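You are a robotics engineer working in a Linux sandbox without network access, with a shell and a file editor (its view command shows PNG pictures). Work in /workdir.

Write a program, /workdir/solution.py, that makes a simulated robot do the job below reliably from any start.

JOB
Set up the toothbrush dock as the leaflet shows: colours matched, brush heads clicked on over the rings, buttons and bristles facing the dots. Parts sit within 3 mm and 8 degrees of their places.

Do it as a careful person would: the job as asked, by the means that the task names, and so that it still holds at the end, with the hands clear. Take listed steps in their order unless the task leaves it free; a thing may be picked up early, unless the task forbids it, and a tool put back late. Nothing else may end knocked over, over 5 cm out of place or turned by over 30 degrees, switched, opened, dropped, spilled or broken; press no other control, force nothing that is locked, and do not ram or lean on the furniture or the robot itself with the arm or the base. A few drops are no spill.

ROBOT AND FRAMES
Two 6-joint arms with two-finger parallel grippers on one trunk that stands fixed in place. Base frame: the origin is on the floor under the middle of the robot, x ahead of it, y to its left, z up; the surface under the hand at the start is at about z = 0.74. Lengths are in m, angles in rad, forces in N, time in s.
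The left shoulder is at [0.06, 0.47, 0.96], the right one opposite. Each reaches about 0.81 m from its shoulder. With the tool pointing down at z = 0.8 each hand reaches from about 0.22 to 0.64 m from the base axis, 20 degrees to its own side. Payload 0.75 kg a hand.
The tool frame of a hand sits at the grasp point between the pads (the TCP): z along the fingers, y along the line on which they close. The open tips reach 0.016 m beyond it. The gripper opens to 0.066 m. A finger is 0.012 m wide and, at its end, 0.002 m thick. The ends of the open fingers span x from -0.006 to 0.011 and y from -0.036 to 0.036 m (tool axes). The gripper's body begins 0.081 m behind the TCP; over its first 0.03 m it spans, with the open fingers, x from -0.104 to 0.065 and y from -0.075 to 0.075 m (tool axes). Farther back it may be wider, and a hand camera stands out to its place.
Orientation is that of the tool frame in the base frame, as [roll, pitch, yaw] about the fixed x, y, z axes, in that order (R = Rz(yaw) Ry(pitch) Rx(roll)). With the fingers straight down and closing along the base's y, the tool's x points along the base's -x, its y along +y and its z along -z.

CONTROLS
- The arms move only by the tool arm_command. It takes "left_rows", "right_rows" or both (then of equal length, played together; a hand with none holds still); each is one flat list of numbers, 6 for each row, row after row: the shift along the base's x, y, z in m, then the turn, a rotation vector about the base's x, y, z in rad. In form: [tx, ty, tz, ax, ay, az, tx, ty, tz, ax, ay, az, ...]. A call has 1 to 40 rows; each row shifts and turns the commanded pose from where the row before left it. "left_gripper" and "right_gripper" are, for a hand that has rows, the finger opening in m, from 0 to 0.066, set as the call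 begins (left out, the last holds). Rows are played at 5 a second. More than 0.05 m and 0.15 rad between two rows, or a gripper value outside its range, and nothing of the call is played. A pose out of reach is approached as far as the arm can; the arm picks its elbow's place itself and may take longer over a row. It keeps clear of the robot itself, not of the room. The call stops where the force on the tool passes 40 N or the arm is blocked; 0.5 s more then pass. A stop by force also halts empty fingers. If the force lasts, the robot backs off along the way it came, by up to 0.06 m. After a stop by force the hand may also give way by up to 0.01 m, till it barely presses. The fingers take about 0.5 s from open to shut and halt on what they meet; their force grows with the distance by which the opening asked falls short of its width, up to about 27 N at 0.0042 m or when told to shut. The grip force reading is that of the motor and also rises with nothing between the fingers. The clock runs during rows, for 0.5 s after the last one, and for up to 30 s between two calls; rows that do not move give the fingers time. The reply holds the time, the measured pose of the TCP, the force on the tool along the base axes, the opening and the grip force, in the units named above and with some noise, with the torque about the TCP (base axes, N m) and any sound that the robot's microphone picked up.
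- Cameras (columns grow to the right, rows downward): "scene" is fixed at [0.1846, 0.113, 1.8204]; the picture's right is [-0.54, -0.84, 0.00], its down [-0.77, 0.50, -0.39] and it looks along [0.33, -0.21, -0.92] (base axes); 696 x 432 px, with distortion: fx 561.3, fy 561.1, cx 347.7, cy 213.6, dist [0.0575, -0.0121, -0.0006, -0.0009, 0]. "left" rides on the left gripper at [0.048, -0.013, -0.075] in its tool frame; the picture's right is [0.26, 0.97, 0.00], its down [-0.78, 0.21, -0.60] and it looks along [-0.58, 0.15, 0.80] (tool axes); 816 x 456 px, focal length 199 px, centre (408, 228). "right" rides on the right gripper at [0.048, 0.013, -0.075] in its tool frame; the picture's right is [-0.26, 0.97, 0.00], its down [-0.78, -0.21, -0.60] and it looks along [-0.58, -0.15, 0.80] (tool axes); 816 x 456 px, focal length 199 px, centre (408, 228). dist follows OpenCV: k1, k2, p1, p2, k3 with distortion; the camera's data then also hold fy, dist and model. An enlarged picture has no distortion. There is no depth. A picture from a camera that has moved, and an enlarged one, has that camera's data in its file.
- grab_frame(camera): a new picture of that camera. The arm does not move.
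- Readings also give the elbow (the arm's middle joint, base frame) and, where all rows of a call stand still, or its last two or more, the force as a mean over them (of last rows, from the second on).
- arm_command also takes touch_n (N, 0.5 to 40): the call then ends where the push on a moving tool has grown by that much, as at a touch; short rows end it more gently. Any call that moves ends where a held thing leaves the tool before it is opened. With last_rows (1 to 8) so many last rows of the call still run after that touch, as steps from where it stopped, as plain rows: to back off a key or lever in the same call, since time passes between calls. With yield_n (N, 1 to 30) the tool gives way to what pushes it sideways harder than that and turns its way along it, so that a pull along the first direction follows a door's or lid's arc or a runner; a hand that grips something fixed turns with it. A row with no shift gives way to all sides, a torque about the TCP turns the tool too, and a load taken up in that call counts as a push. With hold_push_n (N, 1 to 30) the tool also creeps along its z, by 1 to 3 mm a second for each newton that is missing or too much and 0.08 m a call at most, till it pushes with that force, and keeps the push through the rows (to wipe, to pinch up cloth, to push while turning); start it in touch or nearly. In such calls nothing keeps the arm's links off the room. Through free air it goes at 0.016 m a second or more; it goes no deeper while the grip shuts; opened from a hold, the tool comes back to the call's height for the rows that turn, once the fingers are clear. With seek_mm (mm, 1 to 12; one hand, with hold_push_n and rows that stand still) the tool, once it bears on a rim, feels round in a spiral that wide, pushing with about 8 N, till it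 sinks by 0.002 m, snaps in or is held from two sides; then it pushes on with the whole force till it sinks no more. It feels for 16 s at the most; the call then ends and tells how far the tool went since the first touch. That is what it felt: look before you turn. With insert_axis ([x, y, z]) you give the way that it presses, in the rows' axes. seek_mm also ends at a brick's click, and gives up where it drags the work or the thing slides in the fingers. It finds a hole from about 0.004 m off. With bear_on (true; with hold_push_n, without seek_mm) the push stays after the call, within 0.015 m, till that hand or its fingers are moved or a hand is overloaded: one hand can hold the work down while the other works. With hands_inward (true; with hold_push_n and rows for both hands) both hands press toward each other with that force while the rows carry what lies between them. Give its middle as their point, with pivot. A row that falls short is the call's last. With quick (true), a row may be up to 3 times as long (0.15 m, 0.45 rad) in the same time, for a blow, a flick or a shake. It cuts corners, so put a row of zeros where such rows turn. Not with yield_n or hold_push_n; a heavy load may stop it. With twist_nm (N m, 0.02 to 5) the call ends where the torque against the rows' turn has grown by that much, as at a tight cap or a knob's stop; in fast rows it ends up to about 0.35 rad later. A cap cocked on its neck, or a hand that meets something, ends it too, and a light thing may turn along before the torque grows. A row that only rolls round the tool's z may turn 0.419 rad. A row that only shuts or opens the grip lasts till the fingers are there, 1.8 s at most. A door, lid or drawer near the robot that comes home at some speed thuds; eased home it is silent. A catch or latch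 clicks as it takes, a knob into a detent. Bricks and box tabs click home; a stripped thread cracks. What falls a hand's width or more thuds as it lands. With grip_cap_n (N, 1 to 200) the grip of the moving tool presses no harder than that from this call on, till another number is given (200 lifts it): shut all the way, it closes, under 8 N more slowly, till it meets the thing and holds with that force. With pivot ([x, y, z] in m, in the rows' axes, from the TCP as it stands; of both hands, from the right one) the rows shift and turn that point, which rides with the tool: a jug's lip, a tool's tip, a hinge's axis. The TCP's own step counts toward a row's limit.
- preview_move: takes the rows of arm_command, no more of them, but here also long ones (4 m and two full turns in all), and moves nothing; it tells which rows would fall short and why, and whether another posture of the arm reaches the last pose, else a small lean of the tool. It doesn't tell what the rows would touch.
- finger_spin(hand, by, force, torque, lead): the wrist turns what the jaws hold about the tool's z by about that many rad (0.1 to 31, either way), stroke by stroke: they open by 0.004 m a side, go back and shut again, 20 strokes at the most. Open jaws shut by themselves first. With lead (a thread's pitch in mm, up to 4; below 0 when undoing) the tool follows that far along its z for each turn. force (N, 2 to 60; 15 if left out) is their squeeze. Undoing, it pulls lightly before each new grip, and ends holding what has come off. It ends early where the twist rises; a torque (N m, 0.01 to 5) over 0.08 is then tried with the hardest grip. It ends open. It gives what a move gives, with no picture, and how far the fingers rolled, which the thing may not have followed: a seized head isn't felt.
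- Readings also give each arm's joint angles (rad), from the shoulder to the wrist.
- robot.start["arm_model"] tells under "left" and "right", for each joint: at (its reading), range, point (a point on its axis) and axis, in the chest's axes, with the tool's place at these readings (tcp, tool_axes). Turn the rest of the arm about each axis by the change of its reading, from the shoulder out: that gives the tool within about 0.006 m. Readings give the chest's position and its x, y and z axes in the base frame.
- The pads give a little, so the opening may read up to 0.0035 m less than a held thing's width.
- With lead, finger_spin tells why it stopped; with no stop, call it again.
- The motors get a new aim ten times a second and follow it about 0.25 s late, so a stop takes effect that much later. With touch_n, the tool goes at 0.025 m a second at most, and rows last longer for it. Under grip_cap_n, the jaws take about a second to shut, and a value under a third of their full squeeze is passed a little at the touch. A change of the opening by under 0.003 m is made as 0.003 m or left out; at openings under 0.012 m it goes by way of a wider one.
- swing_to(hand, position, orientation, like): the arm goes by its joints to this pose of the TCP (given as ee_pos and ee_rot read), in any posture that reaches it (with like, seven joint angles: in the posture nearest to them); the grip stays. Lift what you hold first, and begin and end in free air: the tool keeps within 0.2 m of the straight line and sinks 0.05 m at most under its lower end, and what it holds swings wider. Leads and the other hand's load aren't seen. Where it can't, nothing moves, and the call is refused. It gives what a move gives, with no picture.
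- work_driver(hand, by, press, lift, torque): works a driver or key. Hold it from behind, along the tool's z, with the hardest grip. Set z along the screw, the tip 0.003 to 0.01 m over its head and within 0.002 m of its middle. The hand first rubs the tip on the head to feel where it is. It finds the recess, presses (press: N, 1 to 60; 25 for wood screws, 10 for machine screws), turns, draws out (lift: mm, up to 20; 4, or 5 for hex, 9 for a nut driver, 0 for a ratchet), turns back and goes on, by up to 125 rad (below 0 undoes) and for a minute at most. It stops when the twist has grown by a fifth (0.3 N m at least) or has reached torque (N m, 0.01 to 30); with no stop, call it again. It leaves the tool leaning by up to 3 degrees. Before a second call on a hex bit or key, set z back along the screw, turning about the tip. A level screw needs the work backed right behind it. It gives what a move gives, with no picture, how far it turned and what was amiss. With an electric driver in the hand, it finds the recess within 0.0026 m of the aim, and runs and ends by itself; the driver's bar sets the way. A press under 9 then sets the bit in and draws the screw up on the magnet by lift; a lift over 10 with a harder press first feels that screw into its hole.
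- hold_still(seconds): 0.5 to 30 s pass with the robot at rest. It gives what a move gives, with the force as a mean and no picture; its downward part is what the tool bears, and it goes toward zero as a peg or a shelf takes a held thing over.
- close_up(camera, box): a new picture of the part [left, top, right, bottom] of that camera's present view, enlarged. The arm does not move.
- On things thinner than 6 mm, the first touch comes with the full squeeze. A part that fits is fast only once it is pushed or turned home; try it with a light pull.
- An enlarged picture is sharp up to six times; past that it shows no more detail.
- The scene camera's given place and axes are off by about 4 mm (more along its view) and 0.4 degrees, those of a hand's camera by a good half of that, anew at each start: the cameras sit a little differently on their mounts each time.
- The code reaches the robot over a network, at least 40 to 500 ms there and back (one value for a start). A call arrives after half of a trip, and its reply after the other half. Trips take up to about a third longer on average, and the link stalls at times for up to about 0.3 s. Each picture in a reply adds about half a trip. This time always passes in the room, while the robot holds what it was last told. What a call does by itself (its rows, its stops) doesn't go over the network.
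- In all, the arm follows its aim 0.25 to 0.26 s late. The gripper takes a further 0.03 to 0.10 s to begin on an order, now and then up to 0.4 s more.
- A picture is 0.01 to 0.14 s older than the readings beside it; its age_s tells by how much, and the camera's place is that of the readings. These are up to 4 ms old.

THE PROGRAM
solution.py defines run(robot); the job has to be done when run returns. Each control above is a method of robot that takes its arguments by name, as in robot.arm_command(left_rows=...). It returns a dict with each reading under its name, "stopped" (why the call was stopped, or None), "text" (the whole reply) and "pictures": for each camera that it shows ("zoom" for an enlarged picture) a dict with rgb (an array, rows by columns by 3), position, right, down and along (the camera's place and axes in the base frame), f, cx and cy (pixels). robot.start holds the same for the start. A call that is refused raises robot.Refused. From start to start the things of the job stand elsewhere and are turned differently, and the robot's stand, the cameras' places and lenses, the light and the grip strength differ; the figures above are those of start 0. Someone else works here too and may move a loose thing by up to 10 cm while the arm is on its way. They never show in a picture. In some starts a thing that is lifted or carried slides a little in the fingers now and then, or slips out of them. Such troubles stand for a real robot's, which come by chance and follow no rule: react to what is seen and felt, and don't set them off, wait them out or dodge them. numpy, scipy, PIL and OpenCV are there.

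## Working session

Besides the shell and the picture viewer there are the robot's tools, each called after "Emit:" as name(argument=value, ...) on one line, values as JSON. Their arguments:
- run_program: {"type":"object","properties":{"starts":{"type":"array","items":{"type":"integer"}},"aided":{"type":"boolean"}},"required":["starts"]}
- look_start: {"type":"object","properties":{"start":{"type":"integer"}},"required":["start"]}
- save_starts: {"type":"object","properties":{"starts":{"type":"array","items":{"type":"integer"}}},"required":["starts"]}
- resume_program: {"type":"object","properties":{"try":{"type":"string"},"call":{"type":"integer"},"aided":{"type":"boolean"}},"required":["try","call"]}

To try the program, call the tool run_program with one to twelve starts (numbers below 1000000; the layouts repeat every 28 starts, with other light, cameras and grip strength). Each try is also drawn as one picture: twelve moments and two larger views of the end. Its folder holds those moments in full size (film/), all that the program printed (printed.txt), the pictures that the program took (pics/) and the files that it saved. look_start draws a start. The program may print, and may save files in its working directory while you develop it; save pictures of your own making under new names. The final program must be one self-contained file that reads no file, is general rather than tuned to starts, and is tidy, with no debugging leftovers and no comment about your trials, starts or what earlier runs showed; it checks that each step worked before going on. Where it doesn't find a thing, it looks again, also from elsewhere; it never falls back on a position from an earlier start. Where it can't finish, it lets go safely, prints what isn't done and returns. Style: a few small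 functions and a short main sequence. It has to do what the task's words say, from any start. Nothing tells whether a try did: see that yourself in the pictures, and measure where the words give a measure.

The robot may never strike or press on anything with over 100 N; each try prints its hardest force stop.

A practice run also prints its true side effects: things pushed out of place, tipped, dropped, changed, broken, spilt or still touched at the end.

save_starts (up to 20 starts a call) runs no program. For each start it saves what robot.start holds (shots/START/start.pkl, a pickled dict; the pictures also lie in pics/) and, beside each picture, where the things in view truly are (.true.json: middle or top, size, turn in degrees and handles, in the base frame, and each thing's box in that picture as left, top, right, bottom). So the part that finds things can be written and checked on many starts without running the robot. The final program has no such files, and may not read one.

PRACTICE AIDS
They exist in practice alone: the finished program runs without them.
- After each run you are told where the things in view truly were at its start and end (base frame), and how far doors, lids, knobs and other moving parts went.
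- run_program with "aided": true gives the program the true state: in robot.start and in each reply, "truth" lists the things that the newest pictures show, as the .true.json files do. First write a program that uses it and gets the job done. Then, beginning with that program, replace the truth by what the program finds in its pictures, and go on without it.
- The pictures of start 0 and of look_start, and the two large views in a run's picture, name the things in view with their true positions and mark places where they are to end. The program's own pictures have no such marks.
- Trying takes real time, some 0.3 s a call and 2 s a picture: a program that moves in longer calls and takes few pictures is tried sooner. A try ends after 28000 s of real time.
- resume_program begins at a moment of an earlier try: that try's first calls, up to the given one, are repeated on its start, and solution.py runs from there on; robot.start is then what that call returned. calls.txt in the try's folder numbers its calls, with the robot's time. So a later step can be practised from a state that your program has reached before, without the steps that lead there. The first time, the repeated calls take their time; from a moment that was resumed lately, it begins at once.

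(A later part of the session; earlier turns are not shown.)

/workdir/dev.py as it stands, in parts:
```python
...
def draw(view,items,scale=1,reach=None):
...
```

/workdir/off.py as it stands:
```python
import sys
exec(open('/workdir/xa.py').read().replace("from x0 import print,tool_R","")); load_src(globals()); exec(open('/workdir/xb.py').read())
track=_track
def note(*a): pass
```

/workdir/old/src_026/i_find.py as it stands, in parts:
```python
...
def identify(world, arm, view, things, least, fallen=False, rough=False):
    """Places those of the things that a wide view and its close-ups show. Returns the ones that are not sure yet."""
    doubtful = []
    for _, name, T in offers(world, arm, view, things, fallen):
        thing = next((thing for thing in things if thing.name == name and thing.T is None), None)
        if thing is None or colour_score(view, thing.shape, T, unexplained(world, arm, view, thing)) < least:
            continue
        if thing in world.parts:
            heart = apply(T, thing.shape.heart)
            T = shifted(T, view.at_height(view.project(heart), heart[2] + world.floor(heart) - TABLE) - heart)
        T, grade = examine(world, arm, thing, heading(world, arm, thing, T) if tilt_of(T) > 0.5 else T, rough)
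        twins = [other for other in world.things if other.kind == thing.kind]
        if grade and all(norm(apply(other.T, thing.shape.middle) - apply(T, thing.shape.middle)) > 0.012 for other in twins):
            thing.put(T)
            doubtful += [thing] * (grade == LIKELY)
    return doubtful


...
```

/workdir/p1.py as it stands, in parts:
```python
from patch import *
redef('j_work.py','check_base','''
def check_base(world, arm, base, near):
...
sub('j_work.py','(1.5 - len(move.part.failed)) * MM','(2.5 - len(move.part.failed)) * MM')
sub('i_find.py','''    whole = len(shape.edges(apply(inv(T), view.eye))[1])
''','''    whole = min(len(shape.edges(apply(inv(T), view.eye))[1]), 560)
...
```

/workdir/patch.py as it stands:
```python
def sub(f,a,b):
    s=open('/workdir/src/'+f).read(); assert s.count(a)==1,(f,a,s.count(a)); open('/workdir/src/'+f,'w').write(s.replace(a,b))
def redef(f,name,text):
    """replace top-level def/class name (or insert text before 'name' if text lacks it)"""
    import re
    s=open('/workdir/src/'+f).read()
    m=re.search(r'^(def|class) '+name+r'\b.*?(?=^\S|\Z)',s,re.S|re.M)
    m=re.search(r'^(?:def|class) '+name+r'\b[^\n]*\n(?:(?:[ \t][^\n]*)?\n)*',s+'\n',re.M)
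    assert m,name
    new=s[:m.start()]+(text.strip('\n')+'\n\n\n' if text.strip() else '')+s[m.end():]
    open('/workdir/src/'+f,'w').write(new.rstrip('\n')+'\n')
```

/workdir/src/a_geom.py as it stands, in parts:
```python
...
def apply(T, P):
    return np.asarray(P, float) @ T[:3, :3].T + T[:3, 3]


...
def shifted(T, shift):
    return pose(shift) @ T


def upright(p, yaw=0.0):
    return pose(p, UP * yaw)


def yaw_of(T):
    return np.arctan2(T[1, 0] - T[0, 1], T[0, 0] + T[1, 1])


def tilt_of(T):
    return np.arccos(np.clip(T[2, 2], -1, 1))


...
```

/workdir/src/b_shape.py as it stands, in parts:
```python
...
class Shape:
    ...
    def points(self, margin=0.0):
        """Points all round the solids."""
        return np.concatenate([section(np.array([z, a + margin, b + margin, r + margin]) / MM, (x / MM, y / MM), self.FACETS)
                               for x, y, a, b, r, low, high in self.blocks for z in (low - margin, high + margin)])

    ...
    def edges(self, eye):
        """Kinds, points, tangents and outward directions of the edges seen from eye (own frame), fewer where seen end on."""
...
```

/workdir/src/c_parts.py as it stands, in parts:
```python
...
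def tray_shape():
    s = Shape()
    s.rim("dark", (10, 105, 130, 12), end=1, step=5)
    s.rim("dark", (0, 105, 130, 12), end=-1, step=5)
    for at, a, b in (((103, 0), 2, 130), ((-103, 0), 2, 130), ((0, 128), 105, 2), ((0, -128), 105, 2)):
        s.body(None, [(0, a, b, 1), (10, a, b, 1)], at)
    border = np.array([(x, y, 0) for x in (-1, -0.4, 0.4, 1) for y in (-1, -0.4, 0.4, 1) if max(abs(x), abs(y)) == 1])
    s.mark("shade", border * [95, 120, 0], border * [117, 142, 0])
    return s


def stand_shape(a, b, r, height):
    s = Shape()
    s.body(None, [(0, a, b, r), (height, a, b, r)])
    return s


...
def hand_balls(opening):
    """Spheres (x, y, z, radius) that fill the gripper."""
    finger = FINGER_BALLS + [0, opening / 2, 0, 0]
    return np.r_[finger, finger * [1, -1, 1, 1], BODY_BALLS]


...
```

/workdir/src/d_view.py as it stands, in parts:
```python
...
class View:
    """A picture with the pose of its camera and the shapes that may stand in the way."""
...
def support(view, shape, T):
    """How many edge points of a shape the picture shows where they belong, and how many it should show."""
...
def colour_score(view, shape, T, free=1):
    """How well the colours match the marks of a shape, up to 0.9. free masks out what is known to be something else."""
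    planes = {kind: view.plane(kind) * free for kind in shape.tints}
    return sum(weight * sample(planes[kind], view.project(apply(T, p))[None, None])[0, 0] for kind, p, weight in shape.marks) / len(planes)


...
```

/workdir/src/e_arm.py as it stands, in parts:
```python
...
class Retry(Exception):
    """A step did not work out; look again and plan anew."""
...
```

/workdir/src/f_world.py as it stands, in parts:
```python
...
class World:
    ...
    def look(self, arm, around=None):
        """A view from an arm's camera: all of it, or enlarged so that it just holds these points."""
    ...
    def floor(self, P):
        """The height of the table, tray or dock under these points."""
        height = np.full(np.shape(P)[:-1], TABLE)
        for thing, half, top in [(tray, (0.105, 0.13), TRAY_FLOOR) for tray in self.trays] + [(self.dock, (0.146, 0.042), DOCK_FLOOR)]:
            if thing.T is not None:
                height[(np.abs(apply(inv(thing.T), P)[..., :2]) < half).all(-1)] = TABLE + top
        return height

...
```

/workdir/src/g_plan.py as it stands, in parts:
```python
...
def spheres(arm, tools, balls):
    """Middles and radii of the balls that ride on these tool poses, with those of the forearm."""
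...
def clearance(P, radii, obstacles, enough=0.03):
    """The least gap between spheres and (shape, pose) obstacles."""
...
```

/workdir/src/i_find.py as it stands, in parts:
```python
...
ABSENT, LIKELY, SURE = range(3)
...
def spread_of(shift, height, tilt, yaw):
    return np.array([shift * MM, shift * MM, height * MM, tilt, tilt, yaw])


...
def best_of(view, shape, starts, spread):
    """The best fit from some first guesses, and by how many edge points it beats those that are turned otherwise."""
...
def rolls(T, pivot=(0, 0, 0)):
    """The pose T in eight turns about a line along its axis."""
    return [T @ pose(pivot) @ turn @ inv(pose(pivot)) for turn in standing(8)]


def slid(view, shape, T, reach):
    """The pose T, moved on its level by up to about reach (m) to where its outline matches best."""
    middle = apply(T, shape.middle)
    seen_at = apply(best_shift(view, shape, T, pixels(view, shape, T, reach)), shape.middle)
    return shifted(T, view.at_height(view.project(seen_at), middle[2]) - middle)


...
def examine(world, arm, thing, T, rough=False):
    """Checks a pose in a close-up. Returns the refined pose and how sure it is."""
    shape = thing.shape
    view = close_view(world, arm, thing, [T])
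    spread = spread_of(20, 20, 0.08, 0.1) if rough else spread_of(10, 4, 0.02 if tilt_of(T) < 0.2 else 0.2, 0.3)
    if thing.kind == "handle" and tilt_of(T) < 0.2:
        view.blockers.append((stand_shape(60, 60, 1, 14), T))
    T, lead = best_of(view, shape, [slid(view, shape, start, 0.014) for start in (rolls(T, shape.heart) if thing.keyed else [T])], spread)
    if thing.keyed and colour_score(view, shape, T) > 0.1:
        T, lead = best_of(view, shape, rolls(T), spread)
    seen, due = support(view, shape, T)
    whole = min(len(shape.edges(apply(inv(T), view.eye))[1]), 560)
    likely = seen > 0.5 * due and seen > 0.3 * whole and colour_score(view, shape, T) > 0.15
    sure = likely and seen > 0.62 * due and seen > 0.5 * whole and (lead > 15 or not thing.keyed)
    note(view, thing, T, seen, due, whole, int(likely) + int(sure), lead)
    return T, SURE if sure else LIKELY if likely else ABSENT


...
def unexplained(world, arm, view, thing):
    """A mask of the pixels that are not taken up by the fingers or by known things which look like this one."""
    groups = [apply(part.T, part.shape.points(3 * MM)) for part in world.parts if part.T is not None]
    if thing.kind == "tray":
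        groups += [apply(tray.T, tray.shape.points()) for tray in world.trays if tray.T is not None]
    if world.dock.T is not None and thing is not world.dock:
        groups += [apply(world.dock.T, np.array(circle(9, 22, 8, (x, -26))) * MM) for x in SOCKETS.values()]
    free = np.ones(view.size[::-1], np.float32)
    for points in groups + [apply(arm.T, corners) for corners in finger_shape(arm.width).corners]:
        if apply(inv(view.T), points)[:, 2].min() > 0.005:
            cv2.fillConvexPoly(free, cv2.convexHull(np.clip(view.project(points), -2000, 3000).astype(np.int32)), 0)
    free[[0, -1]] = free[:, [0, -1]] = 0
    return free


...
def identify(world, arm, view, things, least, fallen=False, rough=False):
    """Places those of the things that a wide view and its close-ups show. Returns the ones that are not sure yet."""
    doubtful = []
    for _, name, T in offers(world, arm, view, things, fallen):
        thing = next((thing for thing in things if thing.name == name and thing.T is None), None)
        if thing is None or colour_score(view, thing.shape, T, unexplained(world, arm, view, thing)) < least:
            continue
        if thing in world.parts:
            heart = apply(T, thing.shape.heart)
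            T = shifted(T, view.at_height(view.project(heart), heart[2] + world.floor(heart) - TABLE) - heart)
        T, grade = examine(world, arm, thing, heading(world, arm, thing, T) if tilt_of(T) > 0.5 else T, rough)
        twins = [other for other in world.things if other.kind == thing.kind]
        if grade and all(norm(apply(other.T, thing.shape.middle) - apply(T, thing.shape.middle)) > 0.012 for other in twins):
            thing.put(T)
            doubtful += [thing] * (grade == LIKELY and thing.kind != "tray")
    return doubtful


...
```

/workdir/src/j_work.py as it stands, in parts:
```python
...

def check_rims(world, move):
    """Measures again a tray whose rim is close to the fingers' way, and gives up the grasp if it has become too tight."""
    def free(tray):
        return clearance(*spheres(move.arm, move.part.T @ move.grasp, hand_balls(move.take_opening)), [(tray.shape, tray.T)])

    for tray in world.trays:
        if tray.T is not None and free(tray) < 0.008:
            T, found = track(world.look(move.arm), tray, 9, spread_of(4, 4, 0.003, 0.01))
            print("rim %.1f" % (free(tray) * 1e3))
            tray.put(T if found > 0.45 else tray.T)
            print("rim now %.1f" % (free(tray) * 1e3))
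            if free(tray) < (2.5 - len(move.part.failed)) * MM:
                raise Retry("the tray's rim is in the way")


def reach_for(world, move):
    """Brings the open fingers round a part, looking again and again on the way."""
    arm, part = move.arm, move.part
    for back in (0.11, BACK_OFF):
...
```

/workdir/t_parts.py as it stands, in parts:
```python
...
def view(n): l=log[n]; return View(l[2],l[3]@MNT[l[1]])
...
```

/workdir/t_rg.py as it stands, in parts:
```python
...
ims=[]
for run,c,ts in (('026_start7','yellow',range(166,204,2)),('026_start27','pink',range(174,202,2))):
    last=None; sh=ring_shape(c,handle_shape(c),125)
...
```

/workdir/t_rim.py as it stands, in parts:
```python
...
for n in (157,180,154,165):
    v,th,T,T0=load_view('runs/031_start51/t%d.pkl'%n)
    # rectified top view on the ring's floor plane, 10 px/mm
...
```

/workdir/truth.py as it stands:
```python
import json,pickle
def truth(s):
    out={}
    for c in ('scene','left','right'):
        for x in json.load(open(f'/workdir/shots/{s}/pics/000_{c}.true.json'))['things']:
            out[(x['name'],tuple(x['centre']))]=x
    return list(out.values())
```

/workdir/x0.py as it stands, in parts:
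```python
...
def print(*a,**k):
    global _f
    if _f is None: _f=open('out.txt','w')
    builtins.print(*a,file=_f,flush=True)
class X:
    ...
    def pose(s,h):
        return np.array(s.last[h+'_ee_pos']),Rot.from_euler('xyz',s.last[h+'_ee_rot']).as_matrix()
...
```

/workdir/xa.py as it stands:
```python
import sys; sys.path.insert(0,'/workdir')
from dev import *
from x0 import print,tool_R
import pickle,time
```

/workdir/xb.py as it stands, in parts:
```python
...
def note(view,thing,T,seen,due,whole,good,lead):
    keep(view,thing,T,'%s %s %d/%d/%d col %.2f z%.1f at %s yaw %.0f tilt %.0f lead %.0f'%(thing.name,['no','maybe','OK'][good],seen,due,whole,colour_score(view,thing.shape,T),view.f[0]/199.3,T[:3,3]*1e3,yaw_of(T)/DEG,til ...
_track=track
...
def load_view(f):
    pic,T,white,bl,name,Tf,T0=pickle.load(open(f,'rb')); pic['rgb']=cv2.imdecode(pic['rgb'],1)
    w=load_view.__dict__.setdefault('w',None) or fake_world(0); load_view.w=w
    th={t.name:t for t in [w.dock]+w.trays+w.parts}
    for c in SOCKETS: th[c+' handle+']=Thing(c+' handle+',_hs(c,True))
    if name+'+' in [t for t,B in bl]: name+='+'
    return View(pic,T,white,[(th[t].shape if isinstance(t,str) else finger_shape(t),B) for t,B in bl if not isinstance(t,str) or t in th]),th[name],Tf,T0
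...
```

View /workdir/v/a.png

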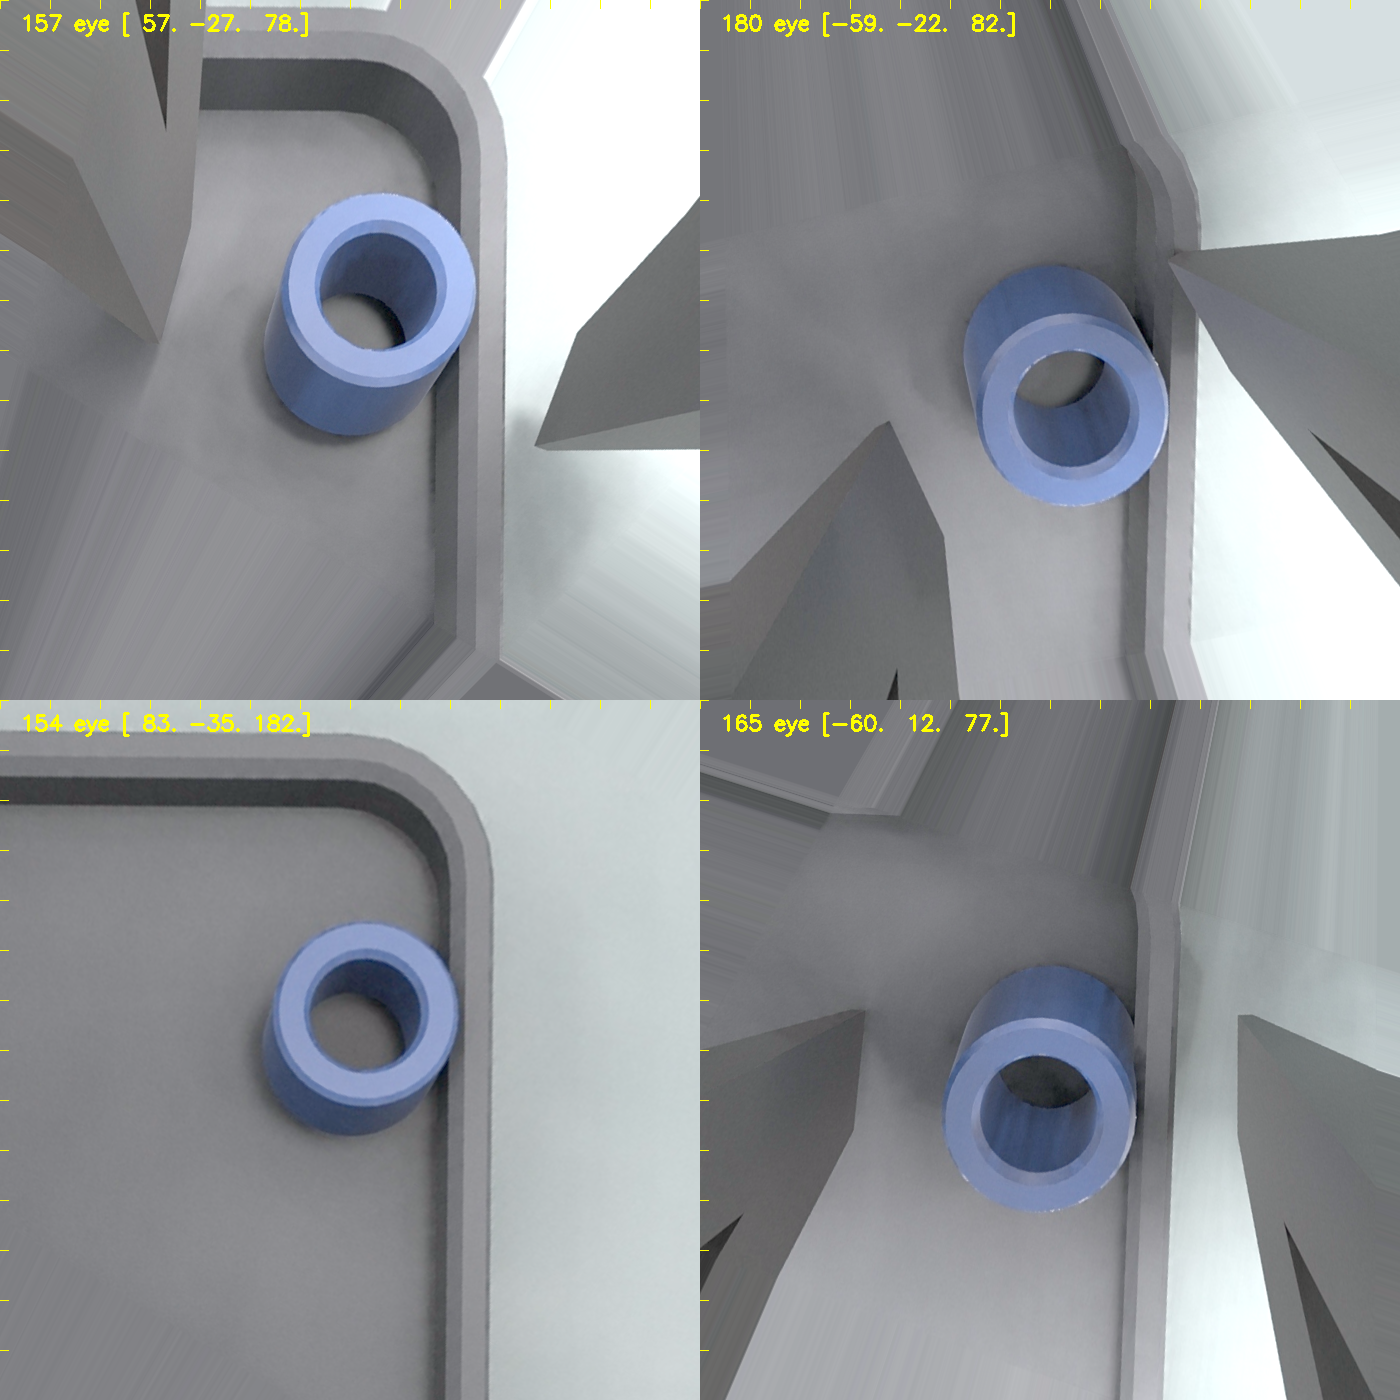

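```bash
cd /workdir && python3 - <<'E'
from truth import truth
import collections
print(collections.Counter((t['name'].split()[-1],round(t['centre'][2]*1e3,1),round(t['size'][2]*1e3,1)) for s in range(28) for t in truth(s) if 'ring' in t['name']))
from patch import *
sub('c_parts.py','''    s.rim("dark", (10, 105, 130, 12), end=1, step=5)
    s.rim("dark", (0, 105, 130, 12), end=-1, step=5)
''','''    s.rim("dark", (10, 104.8, 129.8, 12), end=1, step=5)
    s.rim("dark", (0, 105, 130, 12), end=-1, step=5)
    s.rim("dark", (9, 101, 126, 8), step=8)
    s.rim("light", (4, 101, 126, 8), step=8)
''')
E
cat > t_tray.py <<'E'
exec(open('off.py').read())
import sys,re,glob
cases=[('025_start27',16),('025_start27',23),('025_start27',25),('025_start27',27),('025_start3',21),('025_start3',23),('026_start7',27),('026_start7',28),('028_start1',18),('028_start18',45),('031_start36',33),('031_start36',34),('031_start36',39),('031_start45',32),('031_start45',36),('031_start49',22),('031_start49',23),('031_start49',35),('031_start49',43),('031_start51',23),('031_start56',17),('031_start56',24),('031_start45',23),('031_start49',30)]
ims=[]
for r,n in cases:
    v,th,T,T0=load_view('runs/%s/t%03d.pkl'%(r,n)); t=time.time(); T=T0 if T0 is not None else T
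    T=upright((*T[:2,3],TABLE),yaw_of(T))
    steps=np.arange(-2,3)*0.025
    st=[T@upright((x,y,0),yaw) for x in steps for y in steps for yaw in (0,np.pi/2)]
    B,lead=best_of(v,th.shape,[slid(v,th.shape,S,0.014) for S in st],spread_of(10,float(sys.argv[1]),0.01,0.3))
    seen,due=support(v,th.shape,B); whole=len(th.shape.edges(apply(inv(B),v.eye))[1])
    print(r,n,'%d/%d/%d'%(seen,due,whole),B[:3,3]*1e3,'%.0f'%(yaw_of(B)/DEG),'col %.2f'%colour_score(v,th.shape,B),'%.1fs'%(time.time()-t))
    im=draw(v,[(th.shape,B)]); cv2.putText(im,'%s %d'%(r,n),(5,30),0,1,(0,255,255),2); ims.append(cv2.resize(im,(408,228),interpolation=cv2.INTER_AREA))
cv2.imwrite('v/a.png',np.vstack([np.hstack(ims[i:i+4]) for i in range(0,24,4)]))
E
python3 t_tray.py 1
```

```text
Counter({('ring', 744.0, 8.0): 72, ('ring', 749.0, 8.0): 40})
025_start27 16 69/130/335 [321.3 233.2 740.1] 102 col 0.20 1.7s
025_start27 23 246/251/405 [ 461.6 -365.2  740.6] 90 col 0.53 3.1s
025_start27 25 208/240/405 [ 460.9 -365.5  740.9] 90 col 0.20 3.2s
025_start27 27 251/270/405 [ 460.5 -363.7  740.4] 90 col 0.29 2.6s
025_start3 21 228/259/405 [ 464.2 -371.3  739.2] 90 col 0.63 2.5s
025_start3 23 223/228/405 [ 464.4 -371.4  739.1] 90 col 0.62 2.7s
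026_start7 27 258/265/405 [ 468.1 -363.8  741. ] 91 col 0.57 3.2s
026_start7 28 238/264/405 [ 468.1 -363.7  741. ] 91 col 0.58 3.1s
028_start1 18 163/208/336 [491.3 214.7 739.8] 86 col 0.68 1.8s
028_start18 45 172/289/405 [471.6 272.2 739.9] 87 col 0.59 2.9s
031_start36 33 240/244/405 [ 465.7 -378.8  739.7] 88 col 0.52 2.5s
031_start36 34 236/242/405 [ 465.6 -378.9  739.7] -92 col 0.51 3.2s
031_start36 39 188/198/405 [463.2 239.9 741.1] 93 col 0.48 3.3s
031_start45 32 254/264/405 [ 469.4 -363.3  740.4] 91 col 0.52 3.5s
031_start45 36 115/189/405 [436.6 203.6 737.7] 76 col 0.36 3.0s
031_start49 22 107/143/373 [ 461.5 -166.1  741.3] 90 col 0.42 2.0s
031_start49 23 110/143/373 [ 460.3 -166.3  741.4] 90 col 0.42 2.2s
031_start49 35 106/128/372 [ 463.3 -165.9  739.9] 90 col 0.30 2.3s
031_start49 43 116/168/346 [456.6 454.3 740.3] 95 col 0.21 2.9s
031_start51 23 230/256/405 [ 456.3 -421.   741.3] 89 col 0.60 3.5s
031_start56 17 144/201/335 [500.  230.4 740.8] 93 col 0.73 1.5s
031_start56 24 253/278/405 [ 499.5 -367.4  739.3] 90 col 0.39 2.7s
031_start45 23 6/185/405 [496.7  82.1 740. ] 36 col 0.02 1.5s
031_start49 30 27/214/377 [517.5 538.1 739.8] 164 col 0.03 2.6s
```

View /workdir/v/a.png

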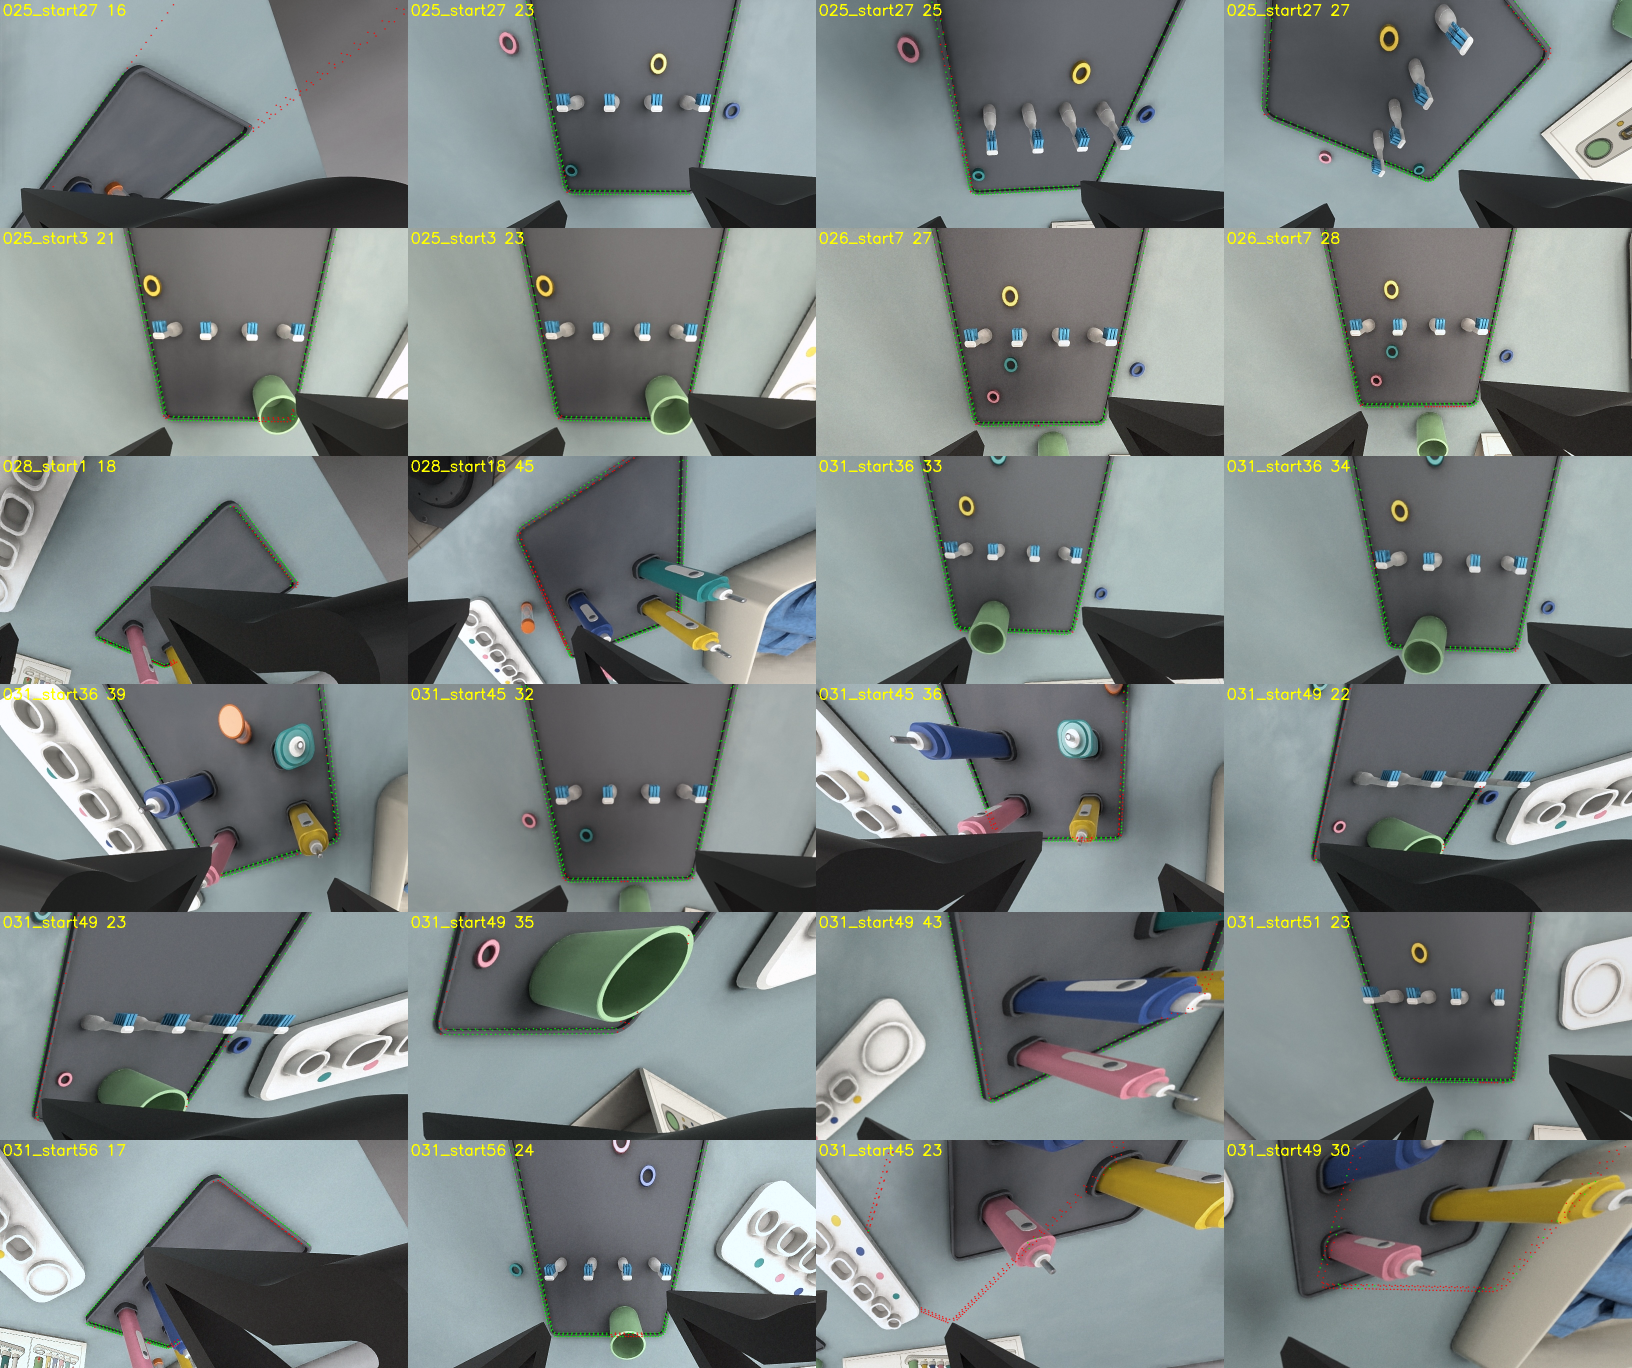

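```bash
cd /workdir && grep -n -A12 "^def tray_shape" src/c_parts.py
```

```text
99:def tray_shape():
100-    s = Shape()
101-    s.rim("dark", (10, 104.8, 129.8, 12), end=1, step=5)
102-    s.rim("dark", (0, 105, 130, 12), end=-1, step=5)
103-    s.rim("dark", (9, 101, 126, 8), step=8)
104-    s.rim("light", (4, 101, 126, 8), step=8)
105-    for at, a, b in (((103, 0), 2, 130), ((-103, 0), 2, 130), ((0, 128), 105, 2), ((0, -128), 105, 2)):
106-        s.body(None, [(0, a, b, 1), (10, a, b, 1)], at)
107-    border = np.array([(x, y, 0) for x in (-1, -0.4, 0.4, 1) for y in (-1, -0.4, 0.4, 1) if max(abs(x), abs(y)) == 1])
108-    s.mark("shade", border * [95, 120, 0], border * [117, 142, 0])
109-    return s
110-
111-
```

```bash
cd /workdir && python3 - <<'E'
from patch import *
sub('c_parts.py','''    s.rim("dark", (10, 104.8, 129.8, 12), end=1, step=5)
    s.rim("dark", (0, 105, 130, 12), end=-1, step=5)
    s.rim("dark", (9, 101, 126, 8), step=8)
    s.rim("light", (4, 101, 126, 8), step=8)
''','''    s.rim("dark", (10.8, 104.8, 129.8, 12), end=1, step=5)
    s.rim("dark", (0, 105, 130, 12), end=-1, step=5)
    s.rim("dark", (9.8, 101, 126, 8), step=10)
    s.rim("light", (5, 101, 126, 8), step=10)
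''')
sub('c_parts.py','[(0, a, b, 1), (10, a, b, 1)]','[(0, a, b, 1), (10.5, a, b, 1)]')
E
cat > t_tray2.py <<'E'
exec(open('off.py').read())
exec([l for l in open('t_tray.py') if l.startswith('cases=')][0])
for r,n in cases:
    v,th,T,T0=load_view('runs/%s/t%03d.pkl'%(r,n)); t=time.time(); T=T0 if T0 is not None else T
    T=upright((*T[:2,3],TABLE),yaw_of(T))
    # the same picture at the wide view's resolution
    k=v.f[0]/199.3; pic=dict(v.picture); pic['rgb']=cv2.resize(pic['rgb'],None,fx=1/k,fy=1/k,interpolation=cv2.INTER_AREA); pic['f']/=k; pic['cx']/=k; pic['cy']/=k; pic.pop('fy',0)
    w=View(pic,v.T,v.white,v.blockers)
    steps=np.arange(-2,3)*0.028
    st=[T@upright((x,y,0),yaw) for x in steps for y in steps for yaw in (0,np.pi/2)]
    A,lead=best_of(w,th.shape,[slid(w,th.shape,S,0.014) for S in st],spread_of(10,2,0.01,0.3))
    out=''
    for h,tl in ((4,.02),(1,.005)):
        B,lead=best_of(v,th.shape,[slid(v,th.shape,A,0.014)],spread_of(10,h,tl,0.3))
        seen,due=support(v,th.shape,B); whole=len(th.shape.edges(apply(inv(B),v.eye))[1])
        out+=' | %d/%d/%d %s %.0f t%.1f'%(seen,due,whole,B[:3,3]*1e3,yaw_of(B)/DEG,tilt_of(B)/DEG)
    print(r,n,(A[:3,3]*1e3).round(),out)
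E
python3 t_tray2.py
```

```text
025_start27 16 [324. 233. 740.]  | 69/141/328 [325.  233.8 739.7] 102 t0.2 | 68/141/328 [325.1 233.7 739.9] 102 t0.3
025_start27 23 [ 460. -367.  736.]  | 143/224/361 [ 462.9 -365.   727.9] 90 t0.2 | 166/221/361 [ 459.8 -362.9  734.2] 90 t0.1
025_start27 25 [ 464. -363.  736.]  | 123/218/361 [ 466.  -362.9  729.7] 90 t0.2 | 151/213/361 [ 460.6 -362.1  735.6] 90 t0.2
025_start27 27 [ 464. -366.  736.]  | 141/244/361 [ 463.  -366.5  730.3] 90 t0.7 | 115/245/361 [ 462.6 -367.6  733.2] 91 t0.9
025_start3 21 [ 465. -370.  735.]  | 150/239/361 [ 469.9 -371.5  726.4] 90 t0.2 | 179/230/361 [ 467.  -369.3  732.6] 90 t0.1
025_start3 23 [ 465. -373.  735.]  | 144/208/361 [ 470.  -371.5  726.4] 90 t0.2 | 149/199/361 [ 462.8 -369.3  732.6] 90 t0.1
026_start7 27 [ 469. -362.  736.]  | 138/241/361 [ 469.7 -363.6  728.2] 91 t0.3 | 168/233/361 [ 466.6 -361.4  734.5] 91 t0.1
026_start7 28 [ 468. -365.  736.]  | 139/240/361 [ 469.7 -363.6  728.5] 91 t0.4 | 154/234/361 [ 466.6 -361.5  734.7] 91 t0.1
028_start1 18 [491. 215. 738.]  | 166/216/329 [491.3 215.1 738.8] 86 t0.5 | 163/216/329 [491.3 215.2 738.9] 86 t0.4
028_start18 45 [475. 271. 740.]  | 153/256/359 [475.  273.2 737.1] 87 t0.1 | 140/256/359 [474.9 272.5 738.2] 88 t0.2
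031_start36 33 [ 465. -380.  736.]  | 125/213/361 [ 467.1 -379.   727.4] 88 t0.4 | 154/213/361 [ 464.2 -376.9  733.6] 88 t0.1
031_start36 34 [ 466. -380.  735.]  | 148/219/361 [ 471.4 -379.3  727. ] -92 t0.3 | 179/224/361 [ 468.2 -381.2  733.4] -92 t0.1
031_start36 39 [463. 240. 739.]  | 112/178/361 [463.8 238.4 728.9] 93 t0.3 | 66/176/361 [462.8 240.1 738.3] 91 t0.1
031_start45 32 [ 469. -362.  736.]  | 132/237/361 [ 470.9 -363.1  727.8] 91 t0.2 | 157/232/361 [ 467.9 -361.1  734.1] 91 t0.2
031_start45 36 [436. 204. 736.]  | 112/170/361 [437.4 203.3 735.1] 75 t0.4 | 108/170/361 [437.1 203.4 735.6] 75 t0.4
031_start49 22 [ 460. -166.  742.]  | 70/124/335 [ 461.5 -165.9  739.1] 89 t0.9 | 93/130/335 [ 461.1 -166.1  742. ] 90 t0.3
031_start49 23 [ 462. -166.  742.]  | 93/129/335 [ 458.  -164.4  740.1] 89 t0.7 | 80/128/335 [ 457.  -165.5  741.3] 90 t0.4
031_start49 35 [ 401. -218.  740.]  | 1/39/339 [ 403.4 -217.9  740. ] -170 t0.0 | 0/48/339 [ 407.9 -216.7  740. ] -167 t0.0
031_start49 43 [456. 455. 739.]  | 115/151/313 [457.3 455.  739.2] 95 t0.7 | 115/151/313 [456.9 454.9 739.2] 95 t0.5
031_start51 23 [ 455. -422.  739.]  | 124/231/361 [ 457.1 -422.5  730.4] 89 t0.4 | 171/226/361 [ 451.9 -421.1  740.7] 89 t0.1
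031_start56 17 [500. 231. 739.]  | 142/206/328 [500.  230.8 740.4] 93 t0.1 | 141/208/329 [500.  230.9 740.1] 93 t0.0
031_start56 24 [ 499. -368.  737.]  | 134/255/361 [ 502.2 -367.3  726.7] 90 t0.2 | 191/245/361 [ 495.1 -367.3  738.4] 90 t0.2
031_start45 23 [485.  85. 740.]  | 3/149/361 [475.2  81.8 740.7] 26 t0.1 | 5/151/361 [478.7  79.3 739.7] 27 t0.0
031_start49 30 [456. 454. 740.]  | 112/164/337 [456.  454.2 740.5] -85 t0.2 | 114/164/337 [456.2 454.4 740. ] -85 t0.3
```

```bash
cd /workdir && sed -i 's/126, 8), step=10)/126, 8), step=7)/' src/c_parts.py && python3 t_tray.py 0.5 | cut -c1-75
```

```text
025_start27 16 74/163/392 [321.2 232.8 740. ] 102 col 0.20 1.6s
025_start27 23 265/272/437 [ 461.5 -365.2  739.8] 90 col 0.53 2.8s
025_start27 25 223/259/437 [ 460.9 -365.5  740.1] 90 col 0.20 3.2s
025_start27 27 268/290/437 [ 460.6 -363.6  739.7] 90 col 0.29 3.6s
025_start3 21 244/277/437 [ 463.8 -371.4  738.7] 90 col 0.63 3.7s
025_start3 23 241/245/437 [ 463.9 -371.5  738.7] 90 col 0.62 3.6s
026_start7 27 271/285/437 [ 468.  -363.8  740.1] 91 col 0.57 3.8s
026_start7 28 263/285/437 [ 468.1 -363.7  740.1] 91 col 0.57 3.4s
028_start1 18 182/255/393 [491.4 214.7 739.7] 86 col 0.68 1.9s
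028_start18 45 218/307/434 [471.1 270.6 740.3] 87 col 0.61 3.5s
031_start36 33 252/261/437 [ 465.4 -378.8  739.2] 88 col 0.53 3.1s
031_start36 34 258/266/437 [ 465.4 -378.9  739.1] -92 col 0.52 4.0s
031_start36 39 206/217/437 [463.2 239.9 740.3] 93 col 0.48 4.2s
031_start45 32 271/283/437 [ 469.3 -363.3  739.7] 91 col 0.53 4.0s
031_start45 36 133/204/437 [436.3 207.1 740. ] 75 col 0.38 3.8s
031_start49 22 112/149/400 [ 461.7 -165.9  740.3] 90 col 0.42 2.5s
031_start49 23 115/150/400 [ 462.6 -165.9  740.3] 90 col 0.42 2.6s
031_start49 35 122/141/399 [ 463.  -163.4  740.1] 90 col 0.30 2.1s
031_start49 43 127/178/398 [455.8 454.1 740. ] 95 col 0.21 3.0s
031_start51 23 250/278/437 [ 456.3 -421.   740.4] 89 col 0.59 4.1s
031_start56 17 156/245/393 [500.  230.9 740.1] 93 col 0.73 2.3s
031_start56 24 266/300/437 [ 499.1 -367.4  738.9] 90 col 0.39 4.2s
031_start45 23 5/199/437 [495.1  81.  740. ] 35 col -0.01 2.6s
031_start49 30 29/235/406 [510.1 496.9 739.8] 165 col 0.15 3.0s
```

```bash
cd /workdir && cat > t_rim2.py <<'E'
exec(open('off.py').read())
def load(r,n): return load_view('runs/%s/t%03d.pkl'%(r,n))
ims=[]
for r,P,ns in (('031_start51',load('031_start51',23),(168,173,178,187,192,197)),('031_start49',load('031_start49',22),(134,139,142))):
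    v,th,T,T0=P; steps=np.arange(-2,3)*0.025; T=upright((*T0[:2,3],TABLE),yaw_of(T0)) if T0 is not None else upright((*T[:2,3],TABLE),yaw_of(T))
    st=[T@upright((x,y,0),yaw) for x in steps for y in steps for yaw in (0,np.pi/2)]
    B,_=best_of(v,th.shape,[slid(v,th.shape,S,0.014) for S in st],spread_of(10,.5,0.01,0.3)); B=upright((*B[:2,3],TABLE),yaw_of(B))
    for n in ns:
        ring=load(r,n-1)[2]; v,th,_,_=load(r,n)
        v.blockers=[(s,X) for s,X in v.blockers if getattr(s,'tag','')!='tray']
        inside=(np.abs(apply(inv(B),ring[:3,3])[:2])<(.105,.13)).all()
        th.put(shifted(B,UP*(ring[2,3]-TABLE-inside*TRAY_FLOOR)))
        out=''
        for h in (4,.3):
            T,found=track(v,th,9,spread_of(4,h,0.003,0.01))
            out+=' | %.2f %s ring at %s'%(found,gap(th.T,T)[[0,1,2,5]]*1e3,apply(inv(T),ring[:3,3])*1e3)
        print(r,n,apply(inv(B),ring[:3,3])*1e3,out)
        ims.append(draw(v,[(th.shape,T)]))
cv2.imwrite('v/a.png',cv2.resize(np.vstack([np.hstack(ims[i:i+3]) for i in (0,3,6)]),None,fx=.7,fy=.7,interpolation=cv2.INTER_AREA))
E
python3 t_rim2.py
```

```text
031_start51 168 [ 86.1 100.6   5.1]  | 0.66 [ -1.2  -8.4   0.  -12.8] ring at [ 93.3 100.7   4.8] | 0.66 [ -1.1  -8.5   0.  -12.7] ring at [ 93.3 100.7   4.8]
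031_start51 173 [83.1 98.4  6.1]  | 0.69 [ -0.8 -10.6  -1.5 -17.3] ring at [92.  99.3  6.5] | 0.58 [ -0.5  -9.9  -0.3 -19.2] ring at [91.1 99.7  5.2]
031_start51 178 [80.2 99.   5.7]  | 0.82 [  0.6 -13.7  -0.3 -11.2] ring at [ 92.8 100.8   5.4] | 0.78 [  0.5 -13.6  -0.1 -10.4] ring at [ 92.7 100.7   5.1]
031_start51 187 [82.  96.5  5.6]  | 0.98 [ -1.   -9.3  -4.3 -15.7] ring at [89.8 97.   9.3] | 0.97 [  1.7 -11.9  -0.1 -15.7] ring at [92.4 99.8  5.1]
031_start51 192 [83.  97.5  5.3]  | 0.51 [  0.6   1.5   2.7 -15.8] ring at [80.  99.3  2.4] | 0.32 [  0.8  -0.6   0.  -15.8] ring at [82.  99.6  5.1]
031_start51 197 [81.6 96.5  5.8]  | 0.64 [  2.4 -12.9  -0.4 -20.2] ring at [ 92.4 100.9   5.3] | 0.62 [  2.3 -12.7  -0.1 -20.1] ring at [ 92.3 100.8   5. ]
031_start49 134 [129.1 -28.9  -2.7]  | 0.66 [ 1.3 -2.9 -2.7  0.4] ring at [132.  -27.7   2.5] | 0.41 [-1.1  0.5 -0.  -0.2] ring at [128.7 -29.9   0.1]
031_start49 139 [123.9 -28.3  -0.2]  | 0.63 [-1.9 -3.5  1.9 -3.4] ring at [127.4 -29.8  -1.7] | 0.48 [ 1.  -4.6  0.  -3.4] ring at [128.6 -26.9  -0.1]
031_start49 142 [128.4 -30.6  -3.1]  | 0.64 [ 0.5 -1.  -1.5 -1.8] ring at [129.4 -29.9   1.5] | 0.59 [-0.4 -0.2  0.  -1.8] ring at [128.6 -30.8   0. ]
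```

```bash
cd /workdir && python3 - <<'E'
from patch import *
sub('i_find.py','''def slid(view''','''def mistakes(thing, T):
    """The poses that can be taken for T from afar."""
    if thing.kind == "tray":
        steps = np.arange(-2, 3) * 0.025
        return [T @ upright((x, y, 0), yaw) for x in steps for y in steps for yaw in (0, np.pi / 2)]
    return rolls(T, thing.shape.heart) if thing.keyed else [T]


def slid(view''')
sub('i_find.py','''    if thing.kind == "handle" and tilt_of(T) < 0.2:
        view.blockers.append((stand_shape(60, 60, 1, 14), T))
    T, lead = best_of(view, shape, [slid(view, shape, start, 0.014) for start in (rolls(T, shape.heart) if thing.keyed else [T])], spread)
''','''    if thing.kind == "tray":
        spread = spread_of(10, 0.5, 0.01, 0.3)
    if thing.kind == "handle" and tilt_of(T) < 0.2:
        view.blockers.append((stand_shape(60, 60, 1, 14), T))
    T, lead = best_of(view, shape, [slid(view, shape, start, 0.014) for start in mistakes(thing, T)], spread)
''')
sub('i_find.py','''[thing] * (grade == LIKELY and thing.kind != "tray")''','''[thing] * (grade == LIKELY)''')
sub('i_find.py','''apply(T, thing.shape.middle)) > 0.012 for other in twins)''','''apply(T, thing.shape.middle)) > apart for other in twins)''')
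sub('i_find.py','''        twins = [other for other in world.things if other.kind == thing.kind]
''','''        twins, apart = [other for other in world.things if other.kind == thing.kind], 0.2 if thing.kind == "tray" else 0.012
''')
redef('j_work.py','check_rims','''
def check_rims(world, move):
    """Measures again a tray whose rim is close to the fingers' way, and gives up the grasp if it has become too tight."""
    def free(tray):
        return clearance(*spheres(move.arm, move.part.T @ move.grasp, hand_balls(move.take_opening)), [(tray.shape, tray.T)])

    for tray in world.trays:
        if tray.T is not None and free(tray) < 0.012:
            level = apply(move.part.T, move.part.shape.points())[:, 2].min() - world.floor(move.part.T[:3, 3])
            tray.put(upright((*tray.T[:2, 3], TABLE + np.clip(level, -4 * MM, 4 * MM)), yaw_of(tray.T)))
            around = [tray.T @ pose((x * MM, y * MM, 0)) for x in (-6, 6) for y in (-6, 6)]
            T, found = track(world.look(move.arm), tray, 9, spread_of(5, 0.5, 0.003, 0.01), around)
            print("rim %.1f" % (free(tray) * 1e3))
            tray.put(T if found > 0.45 else tray.T)
            print("rim now %.1f" % (free(tray) * 1e3))
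            if free(tray) < (2.5 - len(move.part.failed)) * MM:
                raise Retry("the tray's rim is in the way")
''')
E
sed -i 's/T,found=track(v,th,9,spread_of(4,h,0.003,0.01))/T,found=track(v,th,9,spread_of(5,h,0.003,0.01),[th.T@pose((x*MM,y*MM,0)) for x in (-6,6) for y in (-6,6)])/; s/for h in (4,.3)/for h in (.5,)/' t_rim2.py && python3 t_rim2.py; grep -n -B1 -A22 ">> drag" runs/031_start45/out.txt runs/031_start36/out.txt -h | grep -E "drag|pull|dock" | cut -c1-140 | head -50
```

```text
031_start51 168 [ 86.1 100.6   5.1]  | 0.68 [ -1.2  -8.6  -0.  -14.3] ring at [ 93.3 100.8   4.9]
031_start51 173 [83.1 98.4  6.1]  | 0.66 [ -0.7 -10.2  -0.9 -17.7] ring at [91.6 99.4  5.8]
031_start51 178 [80.2 99.   5.7]  | 0.82 [  0.6 -13.7  -0.2 -11. ] ring at [ 92.8 100.8   5.2]
031_start51 187 [82.  96.5  5.6]  | 0.97 [  1.7 -11.9  -0.1 -15.8] ring at [92.4 99.8  5.1]
031_start51 192 [83.  97.5  5.3]  | 0.74 [  0.5 -12.   -0.  -17.4] ring at [93.2 99.7  5.1]
031_start51 197 [81.6 96.5  5.8]  | 0.61 [  2.4 -12.8  -0.2 -20.4] ring at [ 92.4 100.9   5.1]
031_start49 134 [129.1 -28.9  -2.7]  | 0.43 [-1.2  0.4 -0.2 -0.4] ring at [128.7 -30.1   0.1]
031_start49 139 [123.9 -28.3  -0.2]  | 0.51 [ 2.2 -4.6  0.2 -3.5] ring at [128.5 -25.7  -0.2]
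031_start49 142 [128.4 -30.6  -3.1]  | 0.57 [-0.7 -0.2  0.  -1.7] ring at [128.6 -31.1   0. ]
71:>> drag 53.28116542718135 3.946590294461524 right [-86.   6.  22.] [-26.1 -45.    0. ] lean 30
72-  t055 c108 dock 0.86 [-0.4 -0.8  0.  -0.  -0.1 -0.1] z2.5 
73-  pull [-2.6 -3.  -0.   9.4 -3.6  8.7] [9.3, 10.6, -0.6] 0.0301
74-  pull [ -7.8 -10.9  -0.1   6.4  -3.5   2.5] [9.2, 10.5, -0.9] 0.0301
75-  pull [-13.2 -18.   -0.5   3.2   2.7  10.5] [7.9, 9.9, -0.6] 0.0301
76-  pull [-17.4 -25.6  -0.4   1.5   3.9   5. ] [7.3, 10.7, -0.2] 0.0301
77-  pull [-20.4 -33.2  -0.5   5.5   4.7   0.6] [6.8, 10.3, 0.6] 0.0301
78-  pull [-24.6 -40.2  -0.9  -2.1   3.3  -3.4] [6.5, 8.8, -0.7] 0.0302
79-  pull [-26.5 -44.5  -0.9   4.1  -1.6  -3.8] [7.1, 9.6, -1.8] 0.0301
80-  t056 c124 dock no 61/796/560 col 0.01 z2.1 at [453.2 -72.5 737.4] yaw -174 tilt 2 lead -674 
81-  t057 c126 dock no 46/917/560 col 0.00 z2.7 at [447.  -50.4 739.3] yaw -175 tilt 0 lead -825 
82-  t058 c128 dock no 77/837/560 col 0.00 z2.1 at [458.1 -62.1 729.5] yaw -176 tilt 2 lead -683 
83-  t059 c131 dock OK 578/655/560 col 0.56 z2.1 at [ 430.4 -102.   740. ] yaw -175 tilt 0 lead 501 
70:>> drag 1000.0277777777778 5.8658661897510695 left [46.  6. 22.] [-32.9  19.    0. ] lean 30
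71-  t049 c119 dock 0.80 [-0.2 -0.7  0.3 -2.1 -0.7 -1.7] z2.6 
72-  pull [-3.8  3.2 -0.3 -0.8 -2.  -4.9] [9.6, -9.4, -0.2] 0.03
73-  pull [-10.7   9.2  -0.4   3.5  -1.3  -4.7] [10.1, -10.1, -0.6] 0.03
74-  pull [-17.5  13.8  -0.6   3.6  -2.6  -3.1] [10.5, -8.7, 0.4] 0.03
75-  pull [-24.8  18.1  -0.6   2.9  -3.8   1. ] [9.5, -8.2, -1.0] 0.03
76-  pull [-31.   21.4  -0.8   3.8  -1.1   6.8] [10.0, -7.7, -2.0] 0.03
77-  t050 c133 dock no 68/832/560 col 0.01 z2.1 at [493.1  56.3 751.3] yaw 3 tilt 1 lead -696 
78-  t051 c135 dock no 27/788/560 col 0.01 z2.1 at [503.4  48.7 750.2] yaw 4 tilt 1 lead -734 
79-  t052 c137 dock no 90/890/560 col -0.01 z2.7 at [503.5  72.6 750.1] yaw 4 tilt 4 lead -710 
80-  t053 c140 dock OK 612/715/560 col 0.69 z2.1 at [468.9  73.9 739.7] yaw 2 tilt 0 lead 509 
81:>> drag 59.85906834549196 4.152903562670435 left [-86.   6.  22.] [  0.1 -62.    0. ] lean 15
82-  t054 c142 dock 0.89 [ 0.4 -1.8  0.6 -3.3 -1.1 -1.2] z2.7 
83-  pull [ 1.3 -4.5  3.  -2.2  4.7 18.9] [-3.3, 7.4, -3.9] 0.03
84-  pull [  1.  -13.1   0.5  -3.9   1.4  22.2] [-3.3, 6.8, -4.7] 0.03
85-  pull [  0.8 -22.5   0.2  -5.6  -1.4  15.3] [-3.1, 7.1, -4.3] 0.03
86-  pull [  1.2 -30.6   0.6  -0.3   4.   10.2] [-3.8, 7.7, -3.9] 0.0304
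87-  pull [  0.6 -38.8   0.3   0.   -0.7   2.9] [-3.4, 7.6, -4.3] 0.0304
88-  pull [  0.2 -47.5   0.4  -0.   -0.3   2.3] [-3.4, 7.7, -3.9] 0.0304
89-  pull [ -0.1 -55.9   0.6  -0.    0.1   1.8] [-4.5, 9.3, -3.0] 0.0304
90-  pull [  0.6 -62.3   0.4   2.   -1.4   1.8] [-4.4, 9.6, -4.3] 0.0304
91-  t055 c159 dock no 85/874/560 col -0.00 z2.1 at [471.   52.3 739.5] yaw -1 tilt 1 lead -704 
92-  t056 c161 dock no 66/818/560 col -0.01 z2.1 at [470.6  79.2 749.6] yaw 3 tilt 0 lead -686 
93-  t057 c163 dock no 62/910/560 col 0.00 z2.7 at [465.9  61.6 743.8] yaw 4 tilt 1 lead -786 
94-  t058 c166 dock OK 841/921/560 col 0.83 z1.8 at [469.   16.8 740.2] yaw 6 tilt 0 lead 761 
```

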